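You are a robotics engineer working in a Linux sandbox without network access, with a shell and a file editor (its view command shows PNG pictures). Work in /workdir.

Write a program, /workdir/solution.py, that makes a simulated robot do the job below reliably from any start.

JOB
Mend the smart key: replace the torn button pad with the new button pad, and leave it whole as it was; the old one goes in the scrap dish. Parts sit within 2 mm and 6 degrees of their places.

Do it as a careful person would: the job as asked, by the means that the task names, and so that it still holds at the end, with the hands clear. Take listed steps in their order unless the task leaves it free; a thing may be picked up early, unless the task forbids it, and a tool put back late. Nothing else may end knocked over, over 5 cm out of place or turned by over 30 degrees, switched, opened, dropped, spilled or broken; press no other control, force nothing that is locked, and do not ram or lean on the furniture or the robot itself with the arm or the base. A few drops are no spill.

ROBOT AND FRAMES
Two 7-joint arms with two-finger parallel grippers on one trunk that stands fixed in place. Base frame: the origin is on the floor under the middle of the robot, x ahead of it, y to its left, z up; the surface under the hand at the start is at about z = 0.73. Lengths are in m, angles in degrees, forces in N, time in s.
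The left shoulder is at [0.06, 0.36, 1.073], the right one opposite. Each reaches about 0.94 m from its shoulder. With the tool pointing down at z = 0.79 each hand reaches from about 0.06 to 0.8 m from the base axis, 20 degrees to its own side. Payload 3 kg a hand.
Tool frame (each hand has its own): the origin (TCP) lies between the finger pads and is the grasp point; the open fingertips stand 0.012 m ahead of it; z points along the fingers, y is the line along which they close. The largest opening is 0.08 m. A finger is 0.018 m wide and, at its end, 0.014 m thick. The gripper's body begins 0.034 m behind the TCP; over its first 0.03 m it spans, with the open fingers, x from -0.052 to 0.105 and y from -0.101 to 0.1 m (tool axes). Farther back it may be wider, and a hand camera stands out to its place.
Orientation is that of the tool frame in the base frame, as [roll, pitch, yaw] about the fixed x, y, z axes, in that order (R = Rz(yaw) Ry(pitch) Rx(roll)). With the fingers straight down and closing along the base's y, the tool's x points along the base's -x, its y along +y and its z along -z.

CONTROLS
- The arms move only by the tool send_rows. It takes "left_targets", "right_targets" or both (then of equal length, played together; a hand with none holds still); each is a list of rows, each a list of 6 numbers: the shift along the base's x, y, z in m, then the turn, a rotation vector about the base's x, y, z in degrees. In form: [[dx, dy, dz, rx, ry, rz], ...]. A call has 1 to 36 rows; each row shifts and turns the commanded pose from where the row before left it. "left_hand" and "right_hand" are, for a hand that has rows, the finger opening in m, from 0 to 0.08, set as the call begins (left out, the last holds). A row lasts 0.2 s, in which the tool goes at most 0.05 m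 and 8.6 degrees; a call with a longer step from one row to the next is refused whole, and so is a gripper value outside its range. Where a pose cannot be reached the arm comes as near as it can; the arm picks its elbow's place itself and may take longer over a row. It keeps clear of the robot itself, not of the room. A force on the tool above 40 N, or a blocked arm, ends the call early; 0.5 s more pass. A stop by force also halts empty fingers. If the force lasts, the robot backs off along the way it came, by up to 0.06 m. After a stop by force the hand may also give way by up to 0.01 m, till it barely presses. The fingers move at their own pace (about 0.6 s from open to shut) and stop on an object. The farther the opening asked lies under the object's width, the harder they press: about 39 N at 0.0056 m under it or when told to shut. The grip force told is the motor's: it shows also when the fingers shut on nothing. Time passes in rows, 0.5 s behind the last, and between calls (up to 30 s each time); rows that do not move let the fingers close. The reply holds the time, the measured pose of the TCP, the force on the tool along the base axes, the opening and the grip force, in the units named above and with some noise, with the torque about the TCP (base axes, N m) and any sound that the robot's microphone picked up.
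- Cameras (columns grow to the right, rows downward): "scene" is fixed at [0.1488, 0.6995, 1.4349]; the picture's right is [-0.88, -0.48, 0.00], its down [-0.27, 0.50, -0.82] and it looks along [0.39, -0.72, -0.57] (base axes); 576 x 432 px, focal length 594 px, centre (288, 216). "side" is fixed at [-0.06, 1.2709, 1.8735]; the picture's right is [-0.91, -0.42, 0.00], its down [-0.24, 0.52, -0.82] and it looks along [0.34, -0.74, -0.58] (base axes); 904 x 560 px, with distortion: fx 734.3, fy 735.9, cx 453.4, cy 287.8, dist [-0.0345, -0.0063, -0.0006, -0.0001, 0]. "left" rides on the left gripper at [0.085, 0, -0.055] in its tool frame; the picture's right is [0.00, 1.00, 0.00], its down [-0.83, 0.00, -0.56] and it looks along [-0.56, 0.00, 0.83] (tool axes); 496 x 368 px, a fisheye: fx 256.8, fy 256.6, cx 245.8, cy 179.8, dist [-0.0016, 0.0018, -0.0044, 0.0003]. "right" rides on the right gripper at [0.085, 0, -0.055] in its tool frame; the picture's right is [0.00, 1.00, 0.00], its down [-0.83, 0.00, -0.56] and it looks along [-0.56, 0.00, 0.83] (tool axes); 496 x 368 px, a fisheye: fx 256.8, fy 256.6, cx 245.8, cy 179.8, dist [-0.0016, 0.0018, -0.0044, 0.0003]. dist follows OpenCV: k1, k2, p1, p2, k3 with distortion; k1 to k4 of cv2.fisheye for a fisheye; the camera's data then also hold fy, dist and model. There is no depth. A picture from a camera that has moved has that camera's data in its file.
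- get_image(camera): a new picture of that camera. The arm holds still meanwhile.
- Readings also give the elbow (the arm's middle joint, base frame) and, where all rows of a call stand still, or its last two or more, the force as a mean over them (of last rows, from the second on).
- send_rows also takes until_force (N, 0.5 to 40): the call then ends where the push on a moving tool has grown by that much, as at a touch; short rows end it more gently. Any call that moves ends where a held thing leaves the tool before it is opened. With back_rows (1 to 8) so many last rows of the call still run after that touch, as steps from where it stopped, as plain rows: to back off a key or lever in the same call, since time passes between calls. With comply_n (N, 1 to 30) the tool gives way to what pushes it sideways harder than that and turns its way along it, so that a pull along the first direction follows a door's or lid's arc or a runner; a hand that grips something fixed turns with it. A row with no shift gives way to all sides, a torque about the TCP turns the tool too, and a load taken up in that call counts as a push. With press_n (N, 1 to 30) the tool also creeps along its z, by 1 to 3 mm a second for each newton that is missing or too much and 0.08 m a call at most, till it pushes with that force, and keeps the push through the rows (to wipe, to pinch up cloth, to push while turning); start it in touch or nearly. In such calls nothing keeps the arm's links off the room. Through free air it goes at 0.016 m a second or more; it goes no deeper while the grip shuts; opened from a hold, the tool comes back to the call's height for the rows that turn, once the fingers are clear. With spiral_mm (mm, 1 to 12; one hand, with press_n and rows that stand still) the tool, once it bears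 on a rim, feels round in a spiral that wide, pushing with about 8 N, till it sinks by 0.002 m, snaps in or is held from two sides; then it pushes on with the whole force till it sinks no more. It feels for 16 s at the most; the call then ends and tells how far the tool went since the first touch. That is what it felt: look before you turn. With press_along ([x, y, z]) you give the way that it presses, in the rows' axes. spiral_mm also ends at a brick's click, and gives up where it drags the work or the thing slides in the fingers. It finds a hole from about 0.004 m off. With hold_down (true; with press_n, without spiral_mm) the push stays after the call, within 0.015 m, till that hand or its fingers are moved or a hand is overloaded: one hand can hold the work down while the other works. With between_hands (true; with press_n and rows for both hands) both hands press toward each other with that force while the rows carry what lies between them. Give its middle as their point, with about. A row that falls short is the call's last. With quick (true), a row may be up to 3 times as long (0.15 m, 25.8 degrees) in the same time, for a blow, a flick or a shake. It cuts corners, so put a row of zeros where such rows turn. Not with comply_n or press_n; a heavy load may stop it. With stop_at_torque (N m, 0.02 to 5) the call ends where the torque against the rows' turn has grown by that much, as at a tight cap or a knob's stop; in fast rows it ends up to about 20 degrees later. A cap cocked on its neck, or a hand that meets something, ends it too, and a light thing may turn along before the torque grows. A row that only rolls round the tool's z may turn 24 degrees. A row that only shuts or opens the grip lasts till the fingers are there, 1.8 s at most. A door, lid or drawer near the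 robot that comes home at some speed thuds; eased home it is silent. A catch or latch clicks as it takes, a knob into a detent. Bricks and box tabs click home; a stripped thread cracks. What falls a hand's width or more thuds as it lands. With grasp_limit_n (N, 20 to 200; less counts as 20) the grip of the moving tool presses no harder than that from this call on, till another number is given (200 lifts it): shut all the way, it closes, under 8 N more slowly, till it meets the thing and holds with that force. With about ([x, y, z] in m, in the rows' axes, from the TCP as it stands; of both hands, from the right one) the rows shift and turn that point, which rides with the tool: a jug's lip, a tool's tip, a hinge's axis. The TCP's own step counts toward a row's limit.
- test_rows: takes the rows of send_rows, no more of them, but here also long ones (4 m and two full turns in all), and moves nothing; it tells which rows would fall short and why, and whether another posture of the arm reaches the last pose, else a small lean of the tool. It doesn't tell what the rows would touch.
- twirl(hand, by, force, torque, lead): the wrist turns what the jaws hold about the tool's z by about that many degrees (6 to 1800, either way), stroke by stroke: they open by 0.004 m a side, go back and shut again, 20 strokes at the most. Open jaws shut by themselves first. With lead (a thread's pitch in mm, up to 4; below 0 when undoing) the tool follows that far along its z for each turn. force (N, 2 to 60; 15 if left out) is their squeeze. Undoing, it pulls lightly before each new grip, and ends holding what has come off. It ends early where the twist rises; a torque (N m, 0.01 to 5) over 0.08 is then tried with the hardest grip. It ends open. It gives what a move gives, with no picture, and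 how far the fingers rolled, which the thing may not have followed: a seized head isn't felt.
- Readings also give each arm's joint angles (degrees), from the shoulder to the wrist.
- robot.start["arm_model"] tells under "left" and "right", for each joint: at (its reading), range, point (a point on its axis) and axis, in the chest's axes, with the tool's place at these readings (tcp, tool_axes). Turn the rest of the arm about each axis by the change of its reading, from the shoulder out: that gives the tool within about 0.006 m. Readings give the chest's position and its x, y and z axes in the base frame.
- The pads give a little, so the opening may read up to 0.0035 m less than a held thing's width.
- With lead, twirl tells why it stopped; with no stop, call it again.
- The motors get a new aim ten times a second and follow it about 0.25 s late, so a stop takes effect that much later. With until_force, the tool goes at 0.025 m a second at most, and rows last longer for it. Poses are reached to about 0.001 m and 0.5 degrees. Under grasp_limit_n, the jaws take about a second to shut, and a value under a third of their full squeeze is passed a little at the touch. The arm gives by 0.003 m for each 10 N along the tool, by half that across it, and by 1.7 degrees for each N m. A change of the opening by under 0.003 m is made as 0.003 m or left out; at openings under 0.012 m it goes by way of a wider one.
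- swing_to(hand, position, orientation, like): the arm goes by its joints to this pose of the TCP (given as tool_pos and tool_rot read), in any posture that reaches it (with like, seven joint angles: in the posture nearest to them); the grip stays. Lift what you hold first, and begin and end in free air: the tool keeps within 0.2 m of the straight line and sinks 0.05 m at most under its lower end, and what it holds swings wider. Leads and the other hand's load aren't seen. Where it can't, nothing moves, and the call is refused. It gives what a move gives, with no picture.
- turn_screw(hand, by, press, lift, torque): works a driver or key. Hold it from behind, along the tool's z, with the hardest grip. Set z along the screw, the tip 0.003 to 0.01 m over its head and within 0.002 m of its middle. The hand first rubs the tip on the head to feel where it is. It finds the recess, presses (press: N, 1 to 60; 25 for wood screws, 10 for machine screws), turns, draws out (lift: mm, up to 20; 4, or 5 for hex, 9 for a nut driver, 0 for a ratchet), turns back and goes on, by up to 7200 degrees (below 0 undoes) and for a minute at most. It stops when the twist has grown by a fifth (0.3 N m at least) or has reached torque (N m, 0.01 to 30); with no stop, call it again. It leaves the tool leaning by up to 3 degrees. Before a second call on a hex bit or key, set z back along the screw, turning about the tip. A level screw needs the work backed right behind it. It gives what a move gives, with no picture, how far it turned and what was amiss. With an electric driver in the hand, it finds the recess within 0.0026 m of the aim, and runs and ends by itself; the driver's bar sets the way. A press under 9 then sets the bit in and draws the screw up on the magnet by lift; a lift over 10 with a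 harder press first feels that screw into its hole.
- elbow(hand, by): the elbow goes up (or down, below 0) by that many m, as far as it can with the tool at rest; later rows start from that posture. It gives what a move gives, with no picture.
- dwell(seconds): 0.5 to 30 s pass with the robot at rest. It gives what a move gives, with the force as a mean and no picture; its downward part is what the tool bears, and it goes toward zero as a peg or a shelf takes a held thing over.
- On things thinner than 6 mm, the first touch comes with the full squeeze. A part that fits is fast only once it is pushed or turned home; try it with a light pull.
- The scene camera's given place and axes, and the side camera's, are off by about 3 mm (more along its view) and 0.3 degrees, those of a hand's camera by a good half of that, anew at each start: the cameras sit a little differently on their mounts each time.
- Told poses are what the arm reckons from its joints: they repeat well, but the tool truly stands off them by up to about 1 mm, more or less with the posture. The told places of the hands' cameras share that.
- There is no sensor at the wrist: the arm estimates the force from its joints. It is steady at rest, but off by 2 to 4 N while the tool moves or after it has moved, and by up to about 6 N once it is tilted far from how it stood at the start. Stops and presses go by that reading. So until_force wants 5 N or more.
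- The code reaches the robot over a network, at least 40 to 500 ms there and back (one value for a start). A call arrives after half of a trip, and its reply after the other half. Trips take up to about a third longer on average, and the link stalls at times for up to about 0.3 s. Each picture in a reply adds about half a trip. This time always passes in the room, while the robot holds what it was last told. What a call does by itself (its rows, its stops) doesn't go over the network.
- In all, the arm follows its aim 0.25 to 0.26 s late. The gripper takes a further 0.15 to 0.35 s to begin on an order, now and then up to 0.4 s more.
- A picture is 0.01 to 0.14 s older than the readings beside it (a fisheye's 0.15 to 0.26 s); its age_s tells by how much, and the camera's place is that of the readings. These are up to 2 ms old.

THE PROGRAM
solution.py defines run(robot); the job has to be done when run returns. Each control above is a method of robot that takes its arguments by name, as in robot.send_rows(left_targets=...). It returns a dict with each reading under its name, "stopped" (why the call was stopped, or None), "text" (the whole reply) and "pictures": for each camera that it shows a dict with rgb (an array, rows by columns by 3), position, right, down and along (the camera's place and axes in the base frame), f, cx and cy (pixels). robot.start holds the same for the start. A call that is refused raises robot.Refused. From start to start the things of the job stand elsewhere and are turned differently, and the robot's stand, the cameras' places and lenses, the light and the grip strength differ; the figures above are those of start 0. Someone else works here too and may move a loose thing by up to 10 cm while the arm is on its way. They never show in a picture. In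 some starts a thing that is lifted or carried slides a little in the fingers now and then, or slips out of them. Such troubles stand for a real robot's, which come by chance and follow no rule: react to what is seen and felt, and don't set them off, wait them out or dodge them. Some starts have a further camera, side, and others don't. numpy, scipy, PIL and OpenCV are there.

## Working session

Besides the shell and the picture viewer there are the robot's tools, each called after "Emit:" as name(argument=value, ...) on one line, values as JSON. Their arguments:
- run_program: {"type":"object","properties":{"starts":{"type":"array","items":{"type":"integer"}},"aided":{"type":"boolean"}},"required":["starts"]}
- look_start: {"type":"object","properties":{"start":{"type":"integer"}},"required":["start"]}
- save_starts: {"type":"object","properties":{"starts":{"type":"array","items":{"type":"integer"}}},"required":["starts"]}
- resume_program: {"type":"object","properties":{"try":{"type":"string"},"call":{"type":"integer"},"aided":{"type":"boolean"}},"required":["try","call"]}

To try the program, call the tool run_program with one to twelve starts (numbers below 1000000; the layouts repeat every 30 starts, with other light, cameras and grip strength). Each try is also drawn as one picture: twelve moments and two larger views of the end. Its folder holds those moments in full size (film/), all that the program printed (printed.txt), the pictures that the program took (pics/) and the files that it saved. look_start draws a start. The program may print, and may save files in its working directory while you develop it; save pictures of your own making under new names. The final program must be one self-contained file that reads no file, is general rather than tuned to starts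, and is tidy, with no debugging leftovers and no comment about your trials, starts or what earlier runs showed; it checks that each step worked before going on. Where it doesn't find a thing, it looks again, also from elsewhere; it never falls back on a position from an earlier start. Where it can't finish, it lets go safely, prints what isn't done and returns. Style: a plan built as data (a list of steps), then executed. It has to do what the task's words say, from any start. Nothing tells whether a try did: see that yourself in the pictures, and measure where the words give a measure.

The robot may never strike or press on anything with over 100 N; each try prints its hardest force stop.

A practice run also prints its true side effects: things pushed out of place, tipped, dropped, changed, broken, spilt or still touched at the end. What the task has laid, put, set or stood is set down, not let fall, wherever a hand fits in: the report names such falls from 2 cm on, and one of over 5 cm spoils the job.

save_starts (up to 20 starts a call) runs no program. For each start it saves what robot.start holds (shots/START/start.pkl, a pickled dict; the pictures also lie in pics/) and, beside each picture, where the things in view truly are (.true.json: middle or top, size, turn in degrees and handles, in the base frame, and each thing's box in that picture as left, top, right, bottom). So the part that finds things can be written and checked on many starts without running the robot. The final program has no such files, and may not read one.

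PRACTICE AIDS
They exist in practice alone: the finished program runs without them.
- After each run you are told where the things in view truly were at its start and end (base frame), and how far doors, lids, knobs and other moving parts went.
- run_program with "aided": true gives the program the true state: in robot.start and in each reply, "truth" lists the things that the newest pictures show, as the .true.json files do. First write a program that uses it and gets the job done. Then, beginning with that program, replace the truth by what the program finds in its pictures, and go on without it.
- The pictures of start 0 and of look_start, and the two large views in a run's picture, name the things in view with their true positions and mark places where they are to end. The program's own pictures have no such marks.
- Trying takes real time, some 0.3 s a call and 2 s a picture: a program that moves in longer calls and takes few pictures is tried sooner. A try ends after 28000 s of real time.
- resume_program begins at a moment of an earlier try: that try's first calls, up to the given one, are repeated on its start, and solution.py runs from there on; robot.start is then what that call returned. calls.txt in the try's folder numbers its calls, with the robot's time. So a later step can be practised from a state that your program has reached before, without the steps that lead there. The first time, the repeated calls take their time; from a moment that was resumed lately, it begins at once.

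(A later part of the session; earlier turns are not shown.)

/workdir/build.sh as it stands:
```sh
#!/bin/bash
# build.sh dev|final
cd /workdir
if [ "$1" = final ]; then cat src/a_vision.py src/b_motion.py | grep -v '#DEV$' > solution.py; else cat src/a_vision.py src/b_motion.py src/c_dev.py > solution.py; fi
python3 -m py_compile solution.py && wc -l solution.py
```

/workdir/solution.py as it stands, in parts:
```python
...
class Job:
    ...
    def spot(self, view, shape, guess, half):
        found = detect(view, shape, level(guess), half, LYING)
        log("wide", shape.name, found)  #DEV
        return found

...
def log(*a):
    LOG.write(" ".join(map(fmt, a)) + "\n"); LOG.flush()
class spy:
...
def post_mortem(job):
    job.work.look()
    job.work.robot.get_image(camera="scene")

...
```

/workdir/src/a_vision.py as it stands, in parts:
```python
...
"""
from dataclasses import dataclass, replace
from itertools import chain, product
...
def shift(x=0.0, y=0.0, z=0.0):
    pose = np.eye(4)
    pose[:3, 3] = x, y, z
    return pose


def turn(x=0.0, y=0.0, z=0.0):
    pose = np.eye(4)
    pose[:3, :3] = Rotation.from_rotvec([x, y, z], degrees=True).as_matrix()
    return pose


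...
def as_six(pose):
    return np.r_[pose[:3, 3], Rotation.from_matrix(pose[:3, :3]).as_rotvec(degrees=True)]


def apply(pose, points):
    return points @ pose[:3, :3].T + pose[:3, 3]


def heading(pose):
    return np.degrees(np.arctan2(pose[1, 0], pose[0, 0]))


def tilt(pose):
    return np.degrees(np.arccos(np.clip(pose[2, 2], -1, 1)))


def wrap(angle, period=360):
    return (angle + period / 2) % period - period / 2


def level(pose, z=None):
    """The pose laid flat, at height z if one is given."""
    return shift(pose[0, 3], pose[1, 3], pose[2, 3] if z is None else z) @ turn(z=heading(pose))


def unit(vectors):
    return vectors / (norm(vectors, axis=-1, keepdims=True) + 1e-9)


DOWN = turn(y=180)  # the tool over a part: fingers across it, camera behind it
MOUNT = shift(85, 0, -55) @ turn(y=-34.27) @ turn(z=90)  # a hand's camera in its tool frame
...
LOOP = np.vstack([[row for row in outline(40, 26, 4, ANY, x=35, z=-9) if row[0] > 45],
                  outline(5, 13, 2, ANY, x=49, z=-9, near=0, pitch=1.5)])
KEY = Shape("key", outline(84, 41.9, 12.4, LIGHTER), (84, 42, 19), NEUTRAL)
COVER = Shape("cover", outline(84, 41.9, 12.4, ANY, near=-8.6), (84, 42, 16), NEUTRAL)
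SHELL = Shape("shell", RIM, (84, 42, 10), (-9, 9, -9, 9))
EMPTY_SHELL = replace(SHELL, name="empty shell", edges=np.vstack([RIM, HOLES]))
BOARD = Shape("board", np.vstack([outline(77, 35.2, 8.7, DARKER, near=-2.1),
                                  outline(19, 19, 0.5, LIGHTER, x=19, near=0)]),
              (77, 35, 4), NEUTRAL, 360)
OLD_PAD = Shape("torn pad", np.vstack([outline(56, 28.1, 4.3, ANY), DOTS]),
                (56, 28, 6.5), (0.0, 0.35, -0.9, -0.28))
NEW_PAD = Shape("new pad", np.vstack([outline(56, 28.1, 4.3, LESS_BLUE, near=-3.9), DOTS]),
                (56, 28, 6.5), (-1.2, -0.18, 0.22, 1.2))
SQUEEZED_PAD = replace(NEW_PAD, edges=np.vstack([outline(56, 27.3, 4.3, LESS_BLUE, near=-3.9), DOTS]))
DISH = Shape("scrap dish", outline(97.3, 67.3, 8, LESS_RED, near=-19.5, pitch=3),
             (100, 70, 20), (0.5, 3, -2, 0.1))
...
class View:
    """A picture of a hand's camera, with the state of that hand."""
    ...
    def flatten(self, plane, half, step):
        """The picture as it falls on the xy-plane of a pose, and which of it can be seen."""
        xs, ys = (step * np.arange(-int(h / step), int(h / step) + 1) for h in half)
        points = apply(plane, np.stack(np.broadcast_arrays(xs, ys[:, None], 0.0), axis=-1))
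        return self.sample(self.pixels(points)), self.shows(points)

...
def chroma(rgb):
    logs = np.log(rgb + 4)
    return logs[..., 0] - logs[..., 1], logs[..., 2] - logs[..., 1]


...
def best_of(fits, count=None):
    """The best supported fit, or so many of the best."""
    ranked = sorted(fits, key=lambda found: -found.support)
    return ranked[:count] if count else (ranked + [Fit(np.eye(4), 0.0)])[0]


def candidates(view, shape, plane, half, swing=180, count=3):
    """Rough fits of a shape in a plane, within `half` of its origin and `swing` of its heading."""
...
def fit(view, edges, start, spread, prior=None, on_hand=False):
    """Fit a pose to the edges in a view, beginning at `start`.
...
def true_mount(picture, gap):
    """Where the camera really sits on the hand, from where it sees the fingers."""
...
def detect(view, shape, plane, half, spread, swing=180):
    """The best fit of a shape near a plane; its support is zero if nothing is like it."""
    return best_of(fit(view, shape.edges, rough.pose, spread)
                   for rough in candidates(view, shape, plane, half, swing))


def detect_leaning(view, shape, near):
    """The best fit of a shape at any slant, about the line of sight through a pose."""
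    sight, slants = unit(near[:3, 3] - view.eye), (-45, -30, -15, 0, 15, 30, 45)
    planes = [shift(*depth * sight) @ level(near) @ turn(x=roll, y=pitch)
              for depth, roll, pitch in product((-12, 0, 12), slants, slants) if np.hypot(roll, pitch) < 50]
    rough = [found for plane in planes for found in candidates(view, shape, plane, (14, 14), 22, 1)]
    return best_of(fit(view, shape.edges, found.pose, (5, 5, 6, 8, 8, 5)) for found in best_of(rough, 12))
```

```bash
cd /workdir && cat > src/b_motion.py <<'E'


# ----------------------------------------------------------------------------------------- moving

TIP = 12.5  # from the tool's origin to the fingertips
REACH = 780  # how far from its shoulder an upright hand works
STIFFNESS = 2.5  # N for each mm that a blocked hand is sent on
STILL = np.zeros(3)


class Trouble(Exception):
    """Something did not go as it should."""


class Arm:
    def __init__(self, robot, side, readings):
        self.robot, self.side, self.readings = robot, side, readings
        self.sign = 1 if side == "left" else -1
        self.shoulder = np.array([60.0, 360 * self.sign])
        self.mount = None
        self.heard = ""  # the last sound

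    @property
    def pose(self):
        position, angles = (self.readings[f"{self.side}_tool_{what}"] for what in ("pos", "rot"))
        pose = shift(*1000 * np.asarray(position))
        pose[:3, :3] = Rotation.from_euler("xyz", angles, degrees=True).as_matrix()
        return pose

    @property
    def gap(self):
        return 1000 * self.readings[f"{self.side}_finger_gap"]

    @property
    def force(self):
        return np.asarray(self.readings[f"{self.side}_ft_force"])

    def send(self, rows, opening=None, **options):
        """Play rows of shifts, with or without turns; tells whether a touch asked for ended them."""
        rows = [np.r_[np.divide(row[:3], 1000), row[3:], STILL][:6].tolist() for row in rows]
        options[f"{self.side}_targets"] = rows
        if opening is not None:
            options[f"{self.side}_hand"] = min(opening, 80) / 1000
        try:
            reply = self.robot.send_rows(**options)
        except self.robot.Refused as refusal:
            raise Trouble(f"a move was refused: {refusal}") from refusal
        self.readings.update(reply)
        self.heard = str(reply.get("heard") or self.heard)
        if reply["stopped"] and not ("until_force" in options and "force" in reply["stopped"]):
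            raise Trouble(reply["stopped"])
        return bool(reply["stopped"])

    def rows_to(self, goal, pace):
        way = goal[:3, 3] - self.pose[:3, 3]
        spin = as_six(goal @ inv(self.pose))[3:]
        count = min(35, 1 + int(max(norm(way) / pace, norm(spin) / 7)))
        return [np.r_[way, spin] / count] * count

    def move(self, goal, pace=35, opening=None):
        self.send(self.rows_to(goal, pace) + [STILL], opening)

    def settle(self, goal, within=0.3, pace=12):
        """Move to a pose and correct what is left over."""
        self.move(goal, pace)
        for _ in range(4):
            miss = goal[:3, 3] - self.pose[:3, 3]
            if norm(miss * (1, 1, 0.5)) < within and norm(as_six(goal @ inv(self.pose))[3:]) < 0.45:
                return
            self.move(shift(*-0.25 * miss) @ goal)
        if norm(goal[:3, 3] - self.pose[:3, 3]) > 2:
            raise Trouble(f"the {self.side} hand does not get where it should")

    def rise(self, height, pace=12):
        if height > self.pose[2, 3] + 1:
            self.move(shift(z=height - self.pose[2, 3]) @ self.pose, pace)

    def travel(self, goal, over=0, pace=35, opening=None):
        """Go up to the height `over`, across, and down to the goal."""
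        self.rise(max(over, goal[2, 3]), pace)
        above = shift(z=max(self.pose[2, 3] - goal[2, 3], 0)) @ goal
        start, end = (wrap(heading(pose @ DOWN) + 90 * self.sign) for pose in (self.pose, goal))
        if abs(end - start) > 160:
            self.move(shift(*self.pose[:3, 3]) @ turn(z=-90 * self.sign) @ DOWN)
        self.move(above, pace, opening)
        if above[2, 3] > goal[2, 3] + 2:
            self.move(goal, pace)

    def feel(self, goal, force=6, pace=1.0):
        """Creep toward a pose; tells whether the hand met something on the way."""
        return self.send(self.rows_to(goal, pace), until_force=force)

    def push(self, way):
        self.send([np.divide(way, 2)] * 2 + [STILL] * 2)

    def relax(self, idle):
        """Give way until the force on the hand is about what it was when idle."""
        for _ in range(6):
            if norm(self.force - idle) > 4:
                self.push(0.7 * (self.force - idle) / STIFFNESS)

    def grip(self, opening, squeeze=200):
        self.send([STILL] * (5 if opening else 8), opening, grasp_limit_n=squeeze)

    def reachable(self, pose):
        """The pose, drawn toward the shoulder if it lies too far out."""
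        out = pose[:2, 3] - self.shoulder
        return shift(*-unit(out) * max(norm(out) - REACH, 0)) @ pose

    def picture(self):
        return self.robot.get_image(camera=self.side)["pictures"][self.side]

    def look(self):
        return View(self.picture(), self.pose, self.gap, self.mount)

    def calibrate(self):
        """Find the camera's true place on the hand, moving on while the fingers are hard to see."""
        for _ in range(4):
            found = true_mount(self.picture(), self.gap)
            log("mount", self.side, found.pose[:3, 3] - MOUNT[:3, 3], found.support)  #DEV
            if found.support > 0.8:
                self.mount = found.pose
                return
            self.move(shift(-25, 0, 10) @ self.pose, opening=70)
        raise Trouble(f"the {self.side} camera does not show the fingers")


# ---------------------------------------------------------------------------------------- the job

@dataclass(frozen=True, eq=False)
class Part:
    shape: Shape
    in_hand: Shape
    seat: float  # its top over the shell's rim when it is home
    entry: float  # how far over home it stands when it has missed its seat
    play: float  # how far over home it may stand when it has found it
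    bite: tuple  # how far below its top the fingertips go: at least, and where there is room
    slack: float  # how much wider than the part the fingers open
    squeeze: float = 200


PARTS = {
    "cover": Part(COVER, COVER, 8.8, 7.0, 2.5, (6, 13), 10),
    "board": Part(BOARD, BOARD, 0.5, 3.5, 1.2, (3.1, 6), 5),
    "torn pad": Part(OLD_PAD, OLD_PAD, -3.3, 2.6, 1.2, (2, 3.3), 7, 20),
    "new pad": Part(NEW_PAD, SQUEEZED_PAD, -3.3, 2.6, 1.2, (2, 3.3), 7, 20),
}
TABLE = 730
KEY_TOP = 41  # over the table
LOOKOUTS = ((400, -40), (490, 40), (400, 150), (400, -200), (560, -100), (300, 0))
ROOM = {"cover": (112, 92), "board": (108, 80), "new pad": (80, 72)}  # on the mat, with the fingers
NUDGES = ((0, 0), (0, 0), (0.9, 0), (-0.9, 0), (0, 0.9), (0, -0.9), (1.8, 0), (-1.8, 0),
          (1, 1), (-1, -1), (1, -1), (-1, 1))
LYING = (5, 5, 3, 2, 2, 5)  # how far a thing may lie from where it was thought to
SEEN, SURE = 0.6, 0.78  # the support from which a fit counts, and from which it ends a search
TRIES = 6


def squared(pose):
    """The pose laid flat and turned by right angles to point away from the robot."""
    return level(pose) @ turn(z=wrap(heading(pose), 90) - heading(pose))


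class Job:
    def __init__(self, robot):
        readings = dict(robot.start)
        self.work, self.aide = (Arm(robot, side, readings) for side in ("right", "left"))
        self.overview = []
        self.places = {}  # where each thing was last seen or put
        self.spots = {}  # where parts are laid aside
        self.shell = None
        self.held = None  # the part in the working hand
        self.hold = None  # its pose in the tool frame
        self.width = None  # the finger gap on it

    @property
    def table(self):
        return self.places["key"][2, 3] - KEY_TOP

    @property
    def clear(self):
        """The height at which the empty hand passes over the key."""
        return self.table + KEY_TOP + TIP + 12

    def home(self, name):
        return self.shell @ shift(z=PARTS[name].seat)

    # looking

    def stand_by(self, arm):
        arm.travel(shift(400, 520 * arm.sign, 1020) @ turn(z=-45 * arm.sign) @ DOWN, opening=80)

    def look_out(self, x, y):
        self.work.travel(shift(x, y, 1020) @ DOWN, opening=80)
        return self.work.look()

    def look_over(self, pose, ahead=50, height=35):
        goal = level(pose) @ shift(ahead, 0, height) @ DOWN
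        goal[2, 3] = max(goal[2, 3], self.clear - 8)
        self.work.travel(self.work.reachable(goal), self.clear, opening=60)
        return self.work.look()

    def measure(self, shape, guess):
        """Look at a thing from close by."""
        view = self.look_over(squared(guess), 0, 70) if shape is DISH else self.look_over(guess)
        found = detect(view, shape, guess, (12, 12), (5, 5, 1, 0.5, 0.5, 5) if shape is DISH else LYING, 15)
        log("close", shape.name, found)  #DEV
        if 0.3 < found.support < SURE and shape.name in PARTS:
            leaning = detect_leaning(view, shape, found.pose)
            log("leaning", leaning)  #DEV
            found = leaning if leaning.support > found.support + 0.05 else found
        return found

    def search(self, shape, last):
        """Likely poses of a thing that is not where it was, from one viewpoint after another."""
        centre = level(last, self.table)
        near = (self.look_over(squared(centre) @ turn(z=z), 0, 160) for z in (0, -90 * self.work.sign))
        for view in chain(near, (self.look_out(x, y) for x, y in LOOKOUTS)):
            planes = [centre @ shift(z=shape.size[2] + z) for z in (1, 13, 25)]
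            rough = best_of((found for plane in planes
                             for found in candidates(view, shape, plane, (150, 150), count=4)
                             if self.may_be(shape, found.pose)), 6)
            found = best_of(fit(view, shape.edges, each.pose, (5, 5, 6, 3, 3, 5)) for each in rough)
            log("search", shape.name, found, rough)  #DEV
            if found.support < SURE and shape.name in PARTS:
                found = best_of([found, *(detect_leaning(view, shape, each.pose) for each in rough[:2])])
                log("leaning", found)  #DEV
            if found.support > SEEN - 0.1:
                yield found.pose

    def may_be(self, shape, pose):
        """Rules out what floats or is sunk, and the shell, whose outline is that of the cover."""
        if shape is COVER and norm(pose[:2, 3] - self.shell[:2, 3]) < 12 and pose[2, 3] < self.shell[2, 3] + 5:
            return False
        return 0 < pose[2, 3] - self.table < KEY_TOP + 25

    def locate(self, shape):
        last = self.places[shape.name]
        for guess in chain([last], self.search(shape, last)):
            for _ in range(3):
                found = self.measure(shape, guess)
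                if found.support < SEEN or not self.may_be(shape, found.pose):
                    break
                if norm(found.pose[:3, 3] - guess[:3, 3]) < 10:
                    self.places[shape.name] = found.pose
                    return found.pose
                guess = found.pose
        raise Trouble(f"the {shape.name} is nowhere to be seen")

    def room_on_mat(self, view):
        """Places for the parts where the mat is bare, as near to the key as may be."""
        step, half, mat = 2, 150, level(self.places["key"], self.table + 2)
        flat, shown = view.flatten(mat, (step * half, step * half), step)
        red, blue = chroma(cv2.GaussianBlur(flat, (0, 0), 1.5))
        bluer = blue - red - np.median((blue - red)[half - 40:half + 40, half - 40:half + 40])
        free = cv2.medianBlur(np.uint8(shown & (bluer > 0.12) & (bluer < 0.6)), 5)
        spots = {}
        for name, size in ROOM.items():
            a, b = np.array(size) // (2 * step)
            cells = np.argwhere(cv2.erode(free, np.ones((2 * b + 1, 2 * a + 1), np.uint8), borderValue=0))
            points = np.c_[step * (cells[:, ::-1] - half), np.zeros(len(cells))]
            out = norm(apply(mat, points)[:, :2] - self.work.shoulder, axis=1)
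            if not np.any(out < REACH):
                return {}
            best = np.argmin(out + 0.3 * np.abs(points[:, 0]))
            spots[name] = mat @ shift(*points[best])
            row, col = cells[best]
            free[row - b:row + b + 1, col - a:col + a + 1] = 0
        log("spots", *spots.values())  #DEV
        return {**spots, "torn pad": spots["new pad"]}

    def follow_shell(self, view, shape):
        """The shell has a little play in its holder: see where it stands now."""
        found = fit(view, shape.edges, self.shell, (0.8, 0.8, 0.4, 0.2, 0.2, 1))
        log("shell", shape.name, found)  #DEV
        if found.support > SURE:
            self.shell = level(found.pose)
        return found.support > SEEN

    def is_seated(self, name):
        view, part = self.look_over(self.shell), PARTS[name]
        if name != "cover":
            self.follow_shell(view, SHELL)
        found = detect(view, part.shape, self.home(name), (10, 10), LYING, 10)
        off = as_six(inv(self.home(name)) @ found.pose)
        log("seated", name, found, off)  #DEV
        if found.support < SEEN:
            return False
        self.places[name] = found.pose
        return norm(off[:2]) < 1.8 and abs(off[2]) < part.play + 0.3 and norm(off[3:]) < 3.5

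    def check_hold(self):
        """See how the part lies in the fingers now; tells whether it has slid."""
        shape, view = PARTS[self.held].in_hand, self.work.look()
        expected = view.tool @ self.hold
        firm = detect(view, shape, expected, (8, 2), (2, 0.5, 0.2, 0.3, 0.4, 1), 0)
        loose = best_of(detect(view, shape, expected @ turn(y=y), (12, 2), (4, 1, 3, 1, 6, 1.5), 0)
                        for y in (0, -12, 12))
        slid = as_six(inv(expected) @ loose.pose)
        log("hold", self.held, "firm", as_six(inv(expected) @ firm.pose), firm.support, "loose", slid, loose.support)  #DEV
        sank = abs(slid[2]) > 1.2 or abs(slid[4]) > 1.8
        found = loose if sank and loose.support > firm.support else firm
        if found.support < SEEN - 0.1:
            raise Trouble(f"the {self.held} cannot be made out in the fingers")
        self.hold = inv(view.tool) @ found.pose
        return norm(found.pose[:3, 3] - expected[:3, 3]) > 1

    # handling

    def is_held_square(self):
        off = as_six(DOWN @ self.hold)
        return abs(off[0]) < 6 and norm(off[3:]) < 6

    def is_gripping(self):
        return self.held is not None and abs(self.work.gap - self.width) < 3

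    def check_grip(self):
        if not self.is_gripping():
            raise Trouble(f"the {self.held} has left the fingers")

    def close_on(self, name, pose, width):
        arm = self.work
        arm.grip(0, PARTS[name].squeeze)
        if not -4.5 < arm.gap - width < 2.5:
            raise Trouble(f"the fingers have not caught the {name}")
        self.held, self.width, self.hold = name, arm.gap, inv(arm.pose) @ pose
        self.hold[1, 3] = 0

    def grasps(self, part, pose):
        """Ways to take a part, best first: a frame on its top, and its width in that frame."""
        length, width, _ = part.shape.size
        to_shell = apply(inv(pose), self.shell[:3, 3])[:2]
        yield pose @ shift(to_shell[0] if 2 < norm(to_shell) < 15 else 0), width
        if length < 70:
            yield pose @ turn(z=90 * np.sign(wrap(45 - heading(pose)))), length
        for x in (0.3 * length, -0.3 * length):
            yield pose @ shift(x), width

    def pick(self, name):
        part, arm = PARTS[name], self.work
        pose = self.locate(part.shape)
        stray = tilt(pose) > 5 or pose[2, 3] < self.table + 1 + part.shape.size[2] - 2
        for grasp, width in self.grasps(part, pose):
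            on_top = level(grasp) @ shift(z=TIP) @ DOWN
            drop = abs(grasp[2, 1]) * width / 2 if stray else 0
            least, most = np.add(part.bite, (drop, drop + 2 * stray))
            arm.travel(shift(z=self.clear - on_top[2, 3]) @ on_top, self.clear, opening=width + part.slack + 3 * stray)
            if not arm.feel(shift(z=2) @ on_top, force=10, pace=5):
                arm.settle(shift(z=2) @ on_top, within=0.5)
                arm.feel(shift(z=-most) @ on_top)
            log("bite", name, on_top[2, 3] - arm.pose[2, 3], least, arm.pose[:2, 3] - on_top[:2, 3])  #DEV
            if on_top[2, 3] - arm.pose[2, 3] > least:
                self.close_on(name, pose, width)
                return
        raise Trouble(f"the fingers do not get down beside the {name}")

    def fetch(self, name):
        """Take a part square in the fingers, laying it flat on the mat first if it lies awkwardly."""
        for _ in range(3):
            self.pick(name)
            if self.is_held_square():
                return
            self.set_down(self.spots[name])
        raise Trouble(f"the {name} cannot be taken square")

    def carry(self, goal):
        """Take the held part to a pose, just high enough to pass over the shell."""
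        part, arm = PARTS[self.held], self.work
        hand = goal @ inv(self.hold)
        hanging = max(TIP, *(tool[2, 3] - apply(tool @ self.hold, part.shape.corners)[:, 2].min()
                             for tool in (arm.pose, hand)))
        over = self.shell[2, 3] + part.entry + 4 + hanging
        arm.rise(over, pace=5)
        self.check_grip()
        arm.travel(hand, over, pace=15)
        self.check_grip()

    def release(self):
        self.places[self.held], self.held = self.work.pose @ self.hold, None
        self.work.grip(self.work.gap + 5)
        self.work.rise(self.clear)

    def resting(self, spot):
        """The pose in which the held part meets a surface, with the hand leaning little."""
        upright = DOWN @ self.hold
        lean = as_six(inv(level(upright)) @ upright)[3:]
        pose = spot @ turn(*unit(lean) * max(norm(lean) - 12, 0))
        return shift(z=spot[2, 3] - apply(pose, PARTS[self.held].shape.corners)[:, 2].min()) @ pose

    def set_down(self, spot):
        """Lower the held part until it rests on the surface at a spot, and let go."""
        name, goal = self.held, self.resting(spot)
        self.carry(shift(z=22) @ goal)
        if not self.work.feel(shift(z=5) @ goal @ inv(self.hold), force=8, pace=3):
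            self.work.feel(shift(z=-8) @ goal @ inv(self.hold))
        log("set down", name, self.work.pose @ self.hold, goal)  #DEV
        self.release()
        self.places[name] = level(self.places[name], spot[2, 3] + PARTS[name].shape.size[2])

    def insert(self, name):
        """Lower the held part into its seat, trying round about where it catches."""
        part, arm, home = PARTS[name], self.work, self.home(name)
        self.carry(shift(z=part.entry + 6) @ home)
        self.check_hold()
        nudges = list(NUDGES)
        while nudges and self.is_held_square():
            goal = home @ shift(*nudges.pop(0)) @ inv(self.hold)
            arm.settle(shift(z=part.entry + 1.2) @ goal, pace=3)
            arm.feel(shift(z=-2) @ goal)
            self.check_grip()
            log("insert", name, as_six(inv(home) @ arm.pose @ self.hold))  #DEV
            if (arm.pose @ self.hold)[2, 3] - home[2, 3] < part.play:
                return
            arm.move(shift(z=2) @ arm.pose)
            if self.check_hold():
                nudges.insert(0, (0, 0))
        raise Trouble(f"the {name} does not go into its seat")

    def pinch_pose(self, back=0):
        """The helping hand on the loop, leaning away from the working hand, or so far drawn back."""
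        pinch = self.places["key"] @ shift(58.5, 0, -6) @ turn(y=35) @ turn(z=180) @ DOWN
        return shift(z=0.4 * back) @ pinch @ shift(z=-back)

    def pinch_loop(self):
        aide = self.aide
        aide.travel(self.pinch_pose(120), opening=36)
        aide.move(self.pinch_pose(45))
        aide.settle(self.pinch_pose() @ shift(z=-12), within=0.6)
        aide.feel(self.pinch_pose(), force=8, pace=2)
        aide.settle(self.pinch_pose(), within=0.4)
        aide.grip(0)
        if not 22 < aide.gap < 28:
            raise Trouble("the fingers have not caught the loop")

    def free_loop(self, idle):
        self.aide.relax(idle)
        self.aide.grip(36)
        self.aide.move(self.pinch_pose(45), pace=15)
        self.aide.move(self.pinch_pose(120))
        self.stand_by(self.aide)

    def pull_braced(self):
        """Pull the cover up while the helping hand pushes the shell ever harder against its end peg."""
        work, aide, key = self.work, self.aide, self.places["key"]
        brace, start, idle = key[:3, :3] @ (-1, 0, -0.55), work.pose[2, 3], work.force
        work.heard = ""
        aide.push(4 * brace)
        self.close_on("cover", key, COVER.size[1])
        for _ in range(7):
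            work.push((0, 0, 2))
            log("pull", work.pose[2, 3] - start, work.force - idle, aide.force, work.heard)  #DEV
            if work.heard.endswith("pop") or work.pose[2, 3] > start + 6:
                break
            aide.push(1.5 * brace)
        if work.heard.endswith("pop"):
            work.rise(start + 18, pace=4)
        if not work.heard.endswith("pop"):
            work.relax(idle)
            work.feel(shift(z=start - work.pose[2, 3]) @ work.pose)
            self.held = None
            raise Trouble("the cover does not come off")

    def recover(self):
        """Get back to an empty hand that is clear of the work."""
        if self.is_gripping():
            try:
                self.set_down(self.spots[self.held])
            except Trouble:
                if self.is_gripping():
                    self.work.feel(level(self.work.pose @ DOWN, self.table + TIP) @ DOWN, pace=3)
                    self.release()
        if self.held:
            lost = self.work.pose @ self.hold
            self.places[self.held], self.held = level(lost, self.table + PARTS[self.held].shape.size[2]), None
        if "key" in self.places:
            self.work.grip(self.work.gap + 5)
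            self.work.rise(self.clear)

    # the steps of the plan

    def find_key(self):
        """Look down on the table till two pictures agree on a key."""
        self.work.calibrate()
        self.stand_by(self.aide)
        self.overview = []
        for x, y in LOOKOUTS:
            view = self.look_out(x, y)
            for other in self.overview:
                for rough in candidates(other, KEY, shift(500, 0, TABLE + KEY_TOP), (220, 250), count=6):
                    first = fit(other, KEY.edges, rough.pose, (5, 5, 0.5, 0.3, 0.3, 5))
                    second = detect(view, KEY, level(first.pose), (5, 5), (2, 2, 0.5, 0.3, 0.3, 3), 0)
                    log("key", first, second)  #DEV
                    if min(first.support, second.support) > 0.5 and norm((first.pose - second.pose)[:2, 3]) < 6:
                        self.places["key"] = level(second.pose)
                        self.overview.append(view)
                        return
            self.overview.append(view)
        raise Trouble("the key is nowhere to be seen")

    def find_loop(self):
        """See which end of the key has the loop; the hand on that side will hold it."""
        key = self.places["key"]
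        key = key @ turn(z=180 * (key[1, 0] < 0))
        for ahead in (40, 10, 55):
            view = self.look_over(key @ turn(z=-90), ahead, 50)
            found = detect(view, KEY, key, (15, 15), LYING, 10)
            ends = [level(found.pose) @ turn(z=z) for z in (0, 180)]
            supports = [fit(view, LOOP, end, np.full(6, 0.3)).support for end in ends]
            log("loop", found, supports)  #DEV
            if found.support > 0.5 and abs(supports[0] - supports[1]) > 0.15:
                break
        else:
            raise Trouble("the key's loop cannot be made out")
        self.places["key"] = ends[np.argmax(supports)]
        if self.places["key"][1, 0] * self.aide.sign < 0:
            self.aide.calibrate()
            self.stand_by(self.work)
            self.work, self.aide = self.aide, self.work

    def find_things(self):
        plane = level(self.places["key"], self.table + 20)
        for view in chain(self.overview, (self.look_out(x, y) for x, y in LOOKOUTS)):
            for shape in (NEW_PAD, DISH):
                if shape.name not in self.places:
                    found = detect(view, shape, plane, (200, 280), (5, 5, 2, 0.5, 0.5, 5))
                    log("wide", shape.name, found)  #DEV
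                    if found.support > SEEN:
                        self.places[shape.name] = level(found.pose)
            self.spots = self.spots or self.room_on_mat(view)
            if self.spots and {NEW_PAD.name, DISH.name} <= set(self.places):
                return
        raise Trouble("the new pad, the scrap dish or the mat is nowhere to be seen")

    def pull_cover(self):
        if self.work.heard.endswith("pop"):
            return
        key = self.places["key"] = level(self.locate(KEY))
        self.shell = key @ shift(z=-PARTS["cover"].seat)
        self.places.update({name: self.home(name) for name in ("cover", "board", "torn pad")})
        grasp = key @ shift(z=2.5) @ turn(y=-25) @ DOWN
        self.work.travel(shift(z=35) @ grasp, self.clear, opening=COVER.size[1] + PARTS["cover"].slack)
        self.work.settle(grasp, within=0.4)
        idle = self.aide.force
        try:
            self.pinch_loop()
            idle = self.aide.force
            self.pull_braced()
        finally:
            self.free_loop(idle)
        self.check_grip()

    def lay_aside(self, name):
        if self.held != name:
            self.pick(name)
        self.set_down(self.spots[name])
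        lying = self.locate(PARTS[name].shape)
        if tilt(lying) > 5 or norm((lying - self.spots[name])[:2, 3]) > 20:
            raise Trouble(f"the {name} does not lie flat in its place")

    def is_scrapped(self, name):
        shape = PARTS[name].shape
        pose = inv(self.places[DISH.name]) @ self.locate(shape)
        log("in dish", pose)  #DEV
        return pose[2, 3] < -3 and np.all(np.abs(apply(pose, shape.corners)[:, :2]) < np.divide(DISH.size[:2], 2))

    def scrap(self, name):
        dish = self.locate(DISH)
        if tilt(self.places[name]) < 1e-3 and self.places[name][2, 3] < self.table + 15 and self.is_scrapped(name):
            return
        self.fetch(name)
        floor = squared(dish) @ shift(z=4 - DISH.size[2])
        self.carry(shift(z=30) @ self.resting(floor))
        found = detect(self.work.look(), DISH, dish, (6, 6), (2, 2, 0.5, 0.3, 0.3, 2), 4)
        log("dish", found)  #DEV
        if found.support < SEEN - 0.1:
            raise Trouble("the scrap dish has been moved")
        self.check_hold()
        self.set_down(floor)
        if not self.is_scrapped(name):
            raise Trouble(f"the {name} does not lie in the dish")

    def check_empty(self):
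        if not any(self.follow_shell(self.look_over(self.shell, ahead), EMPTY_SHELL) for ahead in (50, 40, 55)):
            raise Trouble("the empty shell cannot be made out")

    def seat(self, name):
        self.fetch(name)
        self.insert(name)
        self.release()
        if not self.is_seated(name):
            raise Trouble(f"the {name} is not in its seat")

    def press_cover(self):
        """Press the cover with shut fingers until it has snapped home."""
        arm = self.work
        if not arm.heard.endswith("snap"):
            on_top = self.home("cover") @ shift(z=TIP) @ DOWN
            arm.travel(shift(z=6) @ on_top, self.clear, opening=0)
            idle = arm.force
            arm.feel(shift(z=-3) @ on_top)
            while not arm.heard.endswith("snap") and arm.force[2] - idle[2] < 30 and arm.pose[2, 3] > on_top[2, 3] - 4:
                arm.push((0, 0, -1.5))
                log("press", arm.pose[2, 3] - on_top[2, 3], arm.force - idle, arm.heard)  #DEV
            arm.relax(idle)
        if not (self.is_seated("cover") and arm.heard.endswith("snap")):
            self.seat("cover")
            raise Trouble("the cover has not snapped home")

    def withdraw(self):
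        if "key" in self.places:
            self.work.rise(self.clear + 150, pace=35)


PLAN = [
    ("find the key", Job.find_key),
    ("find the key's loop", Job.find_loop),
    ("find the new pad, the scrap dish and room on the mat", Job.find_things),
    ("pull the cover off", Job.pull_cover),
    ("lay the cover on the mat", Job.lay_aside, "cover"),
    ("lay the board with its cell on the mat", Job.lay_aside, "board"),
    ("put the torn pad in the scrap dish", Job.scrap, "torn pad"),
    ("see that the shell is empty", Job.check_empty),
    ("seat the new pad", Job.seat, "new pad"),
    ("seat the board with its cell", Job.seat, "board"),
    ("seat the cover", Job.seat, "cover"),
    ("press the cover home", Job.press_cover),
    ("take the hand away", Job.withdraw),
]


def carry_out(job, title, step, *arguments):
    """Try a step until it has worked, tidying up after each failure; tells whether it has."""
    log("==", title)  #DEV
    for _ in range(TRIES):
        try:
            step(job, *arguments)
            return True
        except Trouble as trouble:
            print(f"{title}: {trouble}")
            log("!!", trouble)  #DEV
        with suppress(Trouble):
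            job.recover()
    return False


def run(robot):
    robot = spy(robot)  #DEV
    job = Job(robot)
    for index, step in enumerate(PLAN):
        if not carry_out(job, *step):
            with suppress(Trouble):
                job.withdraw()
            print("Not done:", "; ".join(title for title, *_ in PLAN[index:]))
            post_mortem(job)  #DEV
            return
    print("The key is mended.")
E
sed -i 's/^from dataclasses import dataclass, replace$/from contextlib import suppress\nfrom dataclasses import dataclass, replace/' src/a_vision.py
cat > dg.sh <<'E'
#!/bin/bash
# digest: dg.sh RUN [pattern]
for d in $(ls -d /workdir/runs/$1_start* | sort -t t -k4 -n); do echo "--- $(basename $d)"; grep -E "${2:-^(!!|search|leaning)}" $d/log.txt | cut -c1-${3:-170}; done
E
chmod +x dg.sh; ./build.sh dev; python3 -m pyflakes solution.py 2>/dev/null | head
```

```text
1021 solution.py
```

Emit:
run_program(starts=[7,9,5], aided=true)

```text
start 7: the program ran to its end; ended at 336 s after 205 calls; force stops 0; side effects: none; picture: runs/020_start7/film.png
truly, at the start (base frame, m): new button pad middle [0.516, 0.013, 0.747], turned -80.0 degrees; smart key cover middle [0.615, 0.04, 0.763], turned -90.0 degrees; scrap top [0.74, 0.022, 0.734], turned -76.0 degrees; polishing cloth middle [0.657, 0.403, 0.755], its own corners [[0.614, 0.378, 0.748], [0.668, 0.305, 0.733], [0.71, 0.402, 0.733], [0.594, 0.516, 0.733]], 22% lying open; smart key shell middle [0.615, 0.047, 0.757], turned -90.0 degrees; pad rest middle [0.516, 0.013, 0.738], turned -80.0 degrees; scrap dish middle [0.74, 0.022, 0.74], turned -76.0 degrees; open plastic bag middle [0.95, -0.145, 0.789]
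truly, at the end (base frame, m): new button pad middle [0.615, 0.04, 0.755], turned -89.0 degrees; smart key cover middle [0.615, 0.04, 0.763], turned -89.0 degrees; torn button pad middle [0.737, 0.022, 0.737], turned -166.0 degrees; scrap top [0.74, 0.023, 0.734], turned -76.0 degrees; smart key shell middle [0.615, 0.046, 0.757], turned -90.0 degrees; pad rest middle [0.516, 0.013, 0.738], turned -80.0 degrees; scrap dish middle [0.74, 0.023, 0.74], turned -76.0 degrees; care kit case middle [0.6, 0.695, 0.744], turned -90.0 degrees; smart key leaflet middle [0.958, 0.148, 0.863], turned -92.0 degrees; polishing cloth middle [0.657, 0.403, 0.755], its own corners [[0.614, 0.378, 0.748], [0.668, 0.305, 0.733], [0.71, 0.402, 0.733], [0.594, 0.516, 0.733]], 22% lying open; open plastic bag middle [0.95, -0.145, 0.789]
seat the cover: the cover does not go into its seat
The key is mended.

start 9: the program ran to its end; ended at 256 s after 173 calls; force stops 0; side effects: none; picture: runs/020_start9/film.png
truly, at the start (base frame, m): new button pad middle [0.396, -0.091, 0.747], turned -107.0 degrees; smart key cover middle [0.515, -0.11, 0.763], turned -90.0 degrees; scrap top [0.614, -0.13, 0.734], turned -95.0 degrees; smart key leaflet middle [0.846, 0.028, 0.863], turned -95.0 degrees; open plastic bag middle [0.85, -0.295, 0.789]; scrap dish middle [0.614, -0.13, 0.74], turned -95.0 degrees; polishing cloth middle [0.557, 0.253, 0.755], its own corners [[0.514, 0.228, 0.748], [0.568, 0.155, 0.733], [0.61, 0.251, 0.733], [0.494, 0.366, 0.733]], 22% lying open; smart key shell middle [0.515, -0.103, 0.757], turned -90.0 degrees; small plastic bag middle [0.858, -0.402, 0.744]; small plastic bag middle [0.863, -0.485, 0.744]; pad rest middle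 [0.396, -0.091, 0.738], turned -107.0 degrees
truly, at the end (base frame, m): new button pad middle [0.514, -0.11, 0.755], turned -90.0 degrees; smart key circuit board middle [0.478, -0.02, 0.739], turned -91.0 degrees; smart key cover middle [0.515, -0.11, 0.763], turned -90.0 degrees; torn button pad middle [0.611, -0.13, 0.737], turned 175.0 degrees; scrap top [0.614, -0.13, 0.734], turned -95.0 degrees; smart key shell middle [0.515, -0.104, 0.757], turned -90.0 degrees; scrap dish middle [0.614, -0.13, 0.74], turned -95.0 degrees; pad rest middle [0.396, -0.091, 0.738], turned -107.0 degrees; care kit case middle [0.5, 0.545, 0.744], turned -90.0 degrees; smart key leaflet middle [0.846, 0.028, 0.863], turned -95.0 degrees; polishing cloth middle [0.557, 0.253, 0.755], its own corners [[0.514, 0.228, 0.748], [0.568, 0.155, 0.733], [0.61, 0.251, 0.733], [0.494, 0.366, 0.733]], 22% lying open; open plastic bag middle [0.85, -0.295, 0.789]
The key is mended.

start 5: the program ran to its end; ended at 259 s after 183 calls; force stops 0; side effects: none; picture: runs/020_start5/film.png
truly, at the start (base frame, m): new button pad middle [0.402, 0.003, 0.747], turned -86.0 degrees; smart key cover middle [0.465, 0.04, 0.763], turned -90.0 degrees; scrap top [0.587, 0.038, 0.734], turned -175.0 degrees; smart key leaflet middle [0.809, 0.155, 0.863], turned -90.0 degrees; polishing cloth middle [0.507, 0.403, 0.755], its own corners [[0.464, 0.378, 0.748], [0.518, 0.305, 0.733], [0.56, 0.402, 0.733], [0.444, 0.516, 0.733]], 22% lying open; open plastic bag middle [0.8, -0.145, 0.789]; small plastic bag middle [0.808, -0.252, 0.744]; scrap dish middle [0.587, 0.038, 0.74], turned -175.0 degrees; smart key shell middle [0.465, 0.047, 0.757], turned -90.0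 degrees; small plastic bag middle [0.813, -0.335, 0.744]; pad rest middle [0.402, 0.003, 0.738], turned -86.0 degrees
truly, at the end (base frame, m): new button pad middle [0.464, 0.04, 0.755], turned -90.0 degrees; smart key cover middle [0.464, 0.04, 0.763], turned -90.0 degrees; torn button pad middle [0.584, 0.037, 0.737], turned -175.0 degrees; scrap top [0.587, 0.038, 0.734], turned -175.0 degrees; smart key shell middle [0.464, 0.046, 0.757], turned -90.0 degrees; pad rest middle [0.402, 0.003, 0.738], turned -86.0 degrees; scrap dish middle [0.587, 0.038, 0.74], turned -175.0 degrees; polishing cloth middle [0.507, 0.403, 0.755], its own corners [[0.464, 0.378, 0.748], [0.518, 0.305, 0.733], [0.56, 0.402, 0.733], [0.444, 0.516, 0.733]], 22% lying open; care kit case middle [0.45, 0.695, 0.744], turned -90.0 degrees; smart key leaflet middle [0.809, 0.155, 0.863], turned -90.0 degrees; open plastic bag middle [0.8, -0.145, 0.789]
The key is mended.
```

```bash
cd /workdir && sed -n '/== lay the board/,/== put the torn/p' runs/020_start9/log.txt | cut -c1-200 | tail -22; sed -n '/== seat the board/,/== seat the cover/p' runs/020_start9/log.txt | cut -c1-220;  echo; sed -n '/== seat the cover/,/^!!/p' runs/020_start7/log.txt | cut -c1-220
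```

```text
close board [513.6, -110.0, 762.3, 90.1, -0.1, 0.0]@0.96
      #52 r n3 [513.4, -110.2, 797.4] F [0.70 0.40 -1.20] g 39.6/0  
      #53 r n2 [513.8, -109.6, 795.1] F [-0.20 -0.30 0.50] g 39.6/0  
      #54 r n4 [514.1, -109.6, 776.8] F [0.70 0.10 1.10] g 39.6/0  
      #55 r n2 [513.4, -110.8, 776.8] F [1.40 0.40 0.60] g 39.6/0  
      #56 r n2 [513.3, -110.3, 776.7] F [-0.10 -0.10 1.10] g 39.6/0  
      #57 r n8 [513.3, -109.9, 768.6] F [0.00 -0.20 1.40] g 39.6/0  
bite board 6.22 3.10 [-0.3, 0.05]
      #58 r n8 [513.3, -110.0, 768.6] F [0.00 0.10 0.80] g 34.1/27  
      #59 r n4 [513.3, -109.8, 781.5] F [1.10 0.30 -1.70] g 34.1/27  
      #60 r n13 [448.1, 45.0, 781.7] F [0.60 0.60 -0.70] g 34.1/27  
      #61 r n3 [449.3, 44.8, 763.3] F [1.00 -0.30 0.50] g 34.1/27  
      #62 r n6 [450.1, 45.8, 746.0] F [0.60 0.60 1.00] g 34.1/27  
      #63 r n14 [449.6, 45.6, 743.8] F [0.60 1.00 1.10] g 34.1/27 TOUCH 
set down board [449.6, 45.6, 737.5, 89.7, 0.0, 0.0] [449.0, 45.3, 734.8, 89.7, 0.0, 0.0]
      #64 r n5 [449.6, 45.6, 743.8] F [0.10 1.10 0.60] g 39.2/0  
      #65 r n6 [449.3, 45.2, 794.8] F [1.10 0.80 0.00] g 39.2/0  
      #66 r n3 [450.0, 96.4, 795.0] F [0.00 -1.30 -1.00] g 60.3/0  
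      #67 r n2 [450.5, 95.2, 786.8] F [0.00 1.20 -0.50] g 60.3/0  
   #68 pic right t107 circuit board[450, 45, 735, -90, 0] cell carrier[450, 45, 736, -91, 0] large coin cell[450, 31, 739, -91, 0]
close board [449.8, 45.7, 735.6, 89.1, -0.2, 0.3]@0.98
== put the torn pad in the scrap dish
== seat the board with its cell
      #121 r n6 [450.6, 95.7, 796.2] F [0.50 -0.70 0.30] g 60.5/0  
      #122 r n2 [450.8, 96.0, 787.3] F [0.60 0.30 0.70] g 60.5/0  
   #123 pic right t181
close board [449.1, 46.1, 735.9, 89.0, -0.0, 0.4]@0.98
      #124 r n2 [450.7, 95.9, 795.2] F [0.80 0.50 -2.10] g 60.5/0  
      #125 r n3 [449.6, 45.3, 794.8] F [0.10 0.70 -0.50] g 40.5/0  
      #126 r n9 [448.1, 47.1, 751.4] F [-0.40 -0.20 0.10] g 40.5/0  
      #127 r n2 [449.5, 46.2, 750.3] F [-0.30 0.10 1.90] g 40.5/0  
      #128 r n8 [449.7, 45.5, 743.9] F [-1.10 -0.80 5.90] g 40.3/0  
bite board 4.55 3.10 [0.56, -0.64]
      #129 r n8 [449.9, 45.9, 743.9] F [-0.80 0.30 5.90] g 34.1/27  
      #130 r n9 [449.4, 45.5, 780.6] F [-0.30 1.10 -0.90] g 34.1/27  
      #131 r n2 [449.2, 45.5, 781.9] F [0.00 0.50 -0.80] g 34.1/27  
      #132 r n13 [514.1, -107.7, 782.0] F [0.80 1.40 0.40] g 33.9/26  
   #133 pic right t198 circuit board[478, -20, 739, -91, 6] cell carrier[514, -108, 774, -90, 2] large coin cell[514, -122, 776, -90, 2]
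hold board firm [-0.89, 0.1, 0.1, 0.02, -1.29, 0.21] 0.71 loose [-0.21, 0.12, -0.65, 0.16, -2.35, 0.2] 0.84
      #134 r n4 [513.9, -107.9, 776.0] F [1.00 0.50 -0.50] g 33.9/27  
      #135 r n7 [513.8, -108.1, 769.3] F [-0.30 0.40 1.30] g 33.9/28  
insert board [-0.3, 0.1, -1.99, -0.15, 0.14, -0.06]
      #136 r n5 [513.8, -108.1, 769.3] F [-0.10 0.30 0.80] g 38.9/0  
      #137 r n4 [513.7, -108.1, 794.8] F [-0.50 -0.30 -1.00] g 38.9/0  
      #138 r n2 [513.5, -108.1, 797.1] F [0.70 0.00 -1.70] g 38.9/0  
      #139 r n3 [514.2, -58.1, 796.8] F [-0.10 -1.30 0.10] g 59.8/0  
   #140 pic right t207 cell carrier[514, -109, 761, -90, 0] large coin cell[514, -123, 764, -90, 0]
shell shell [513.9, -108.1, 761.7, 89.8, 0.0, 0.1]@0.79
seated board [513.5, -108.5, 760.9, 89.7, 0.0, 0.1]@0.95 [-0.34, 0.37, -1.33, 0.01, 0.06, -0.13]
== seat the cover

== seat the cover
      #152 r n8 [458.7, 245.2, 796.4] F [-3.40 0.40 0.20] g 59.9/0  
      #153 r n2 [459.5, 245.1, 786.6] F [-2.40 -0.80 1.70] g 59.9/0  
   #154 pic right t246
close cover [459.1, 194.9, 746.8, 90.4, 0.2, -0.5]@0.87
      #155 r n2 [459.4, 244.8, 794.5] F [-2.80 -0.50 -0.40] g 59.9/0  
      #156 r n3 [459.2, 194.6, 794.4] F [-3.30 1.80 1.60] g 52.2/0  
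      #157 r n7 [459.2, 195.4, 761.9] F [-2.70 -0.90 2.00] g 52.2/0  
      #158 r n2 [459.4, 194.0, 760.3] F [-2.70 0.00 1.30] g 52.2/0  
      #159 r n2 [458.7, 195.2, 761.5] F [-1.10 -0.10 0.80] g 52.2/0  
      #160 r n16 [459.4, 195.3, 746.8] F [-3.20 0.50 0.70] g 52.2/0  
bite cover 12.54 6 [0.3, 0.39]
      #161 r n8 [459.3, 195.2, 746.8] F [-3.30 0.50 0.70] g 41.4/36  
      #162 r n10 [459.1, 195.2, 788.4] F [-3.00 -0.30 -0.50] g 41.4/36  
      #163 r n16 [614.7, 40.6, 788.6] F [-4.20 1.50 0.80] g 41.1/35  
      #164 r n2 [614.7, 40.8, 782.8] F [-3.60 -0.20 1.00] g 41.1/34  
   #165 pic right t268 cover[615, 40, 772, -89, 1]
hold cover firm [-7.02, 1.41, -0.12, 0.04, 0.55, -0.23] 0.46 loose [11.21, -0.74, -1.98, -0.09, 10.31, 1.33] 0.64
!! the cover does not go into its seat
```

```bash
cd /workdir && python3 mont.py /tmp/a.png runs/020_start9/p{051,123,133,140}.pkl runs/020_start7/p165.pkl runs/020_start9/p068.pkl -c 3 -s 1.45 -b 90,0,410,368 -g 0.8
```

```text
(no output)
```

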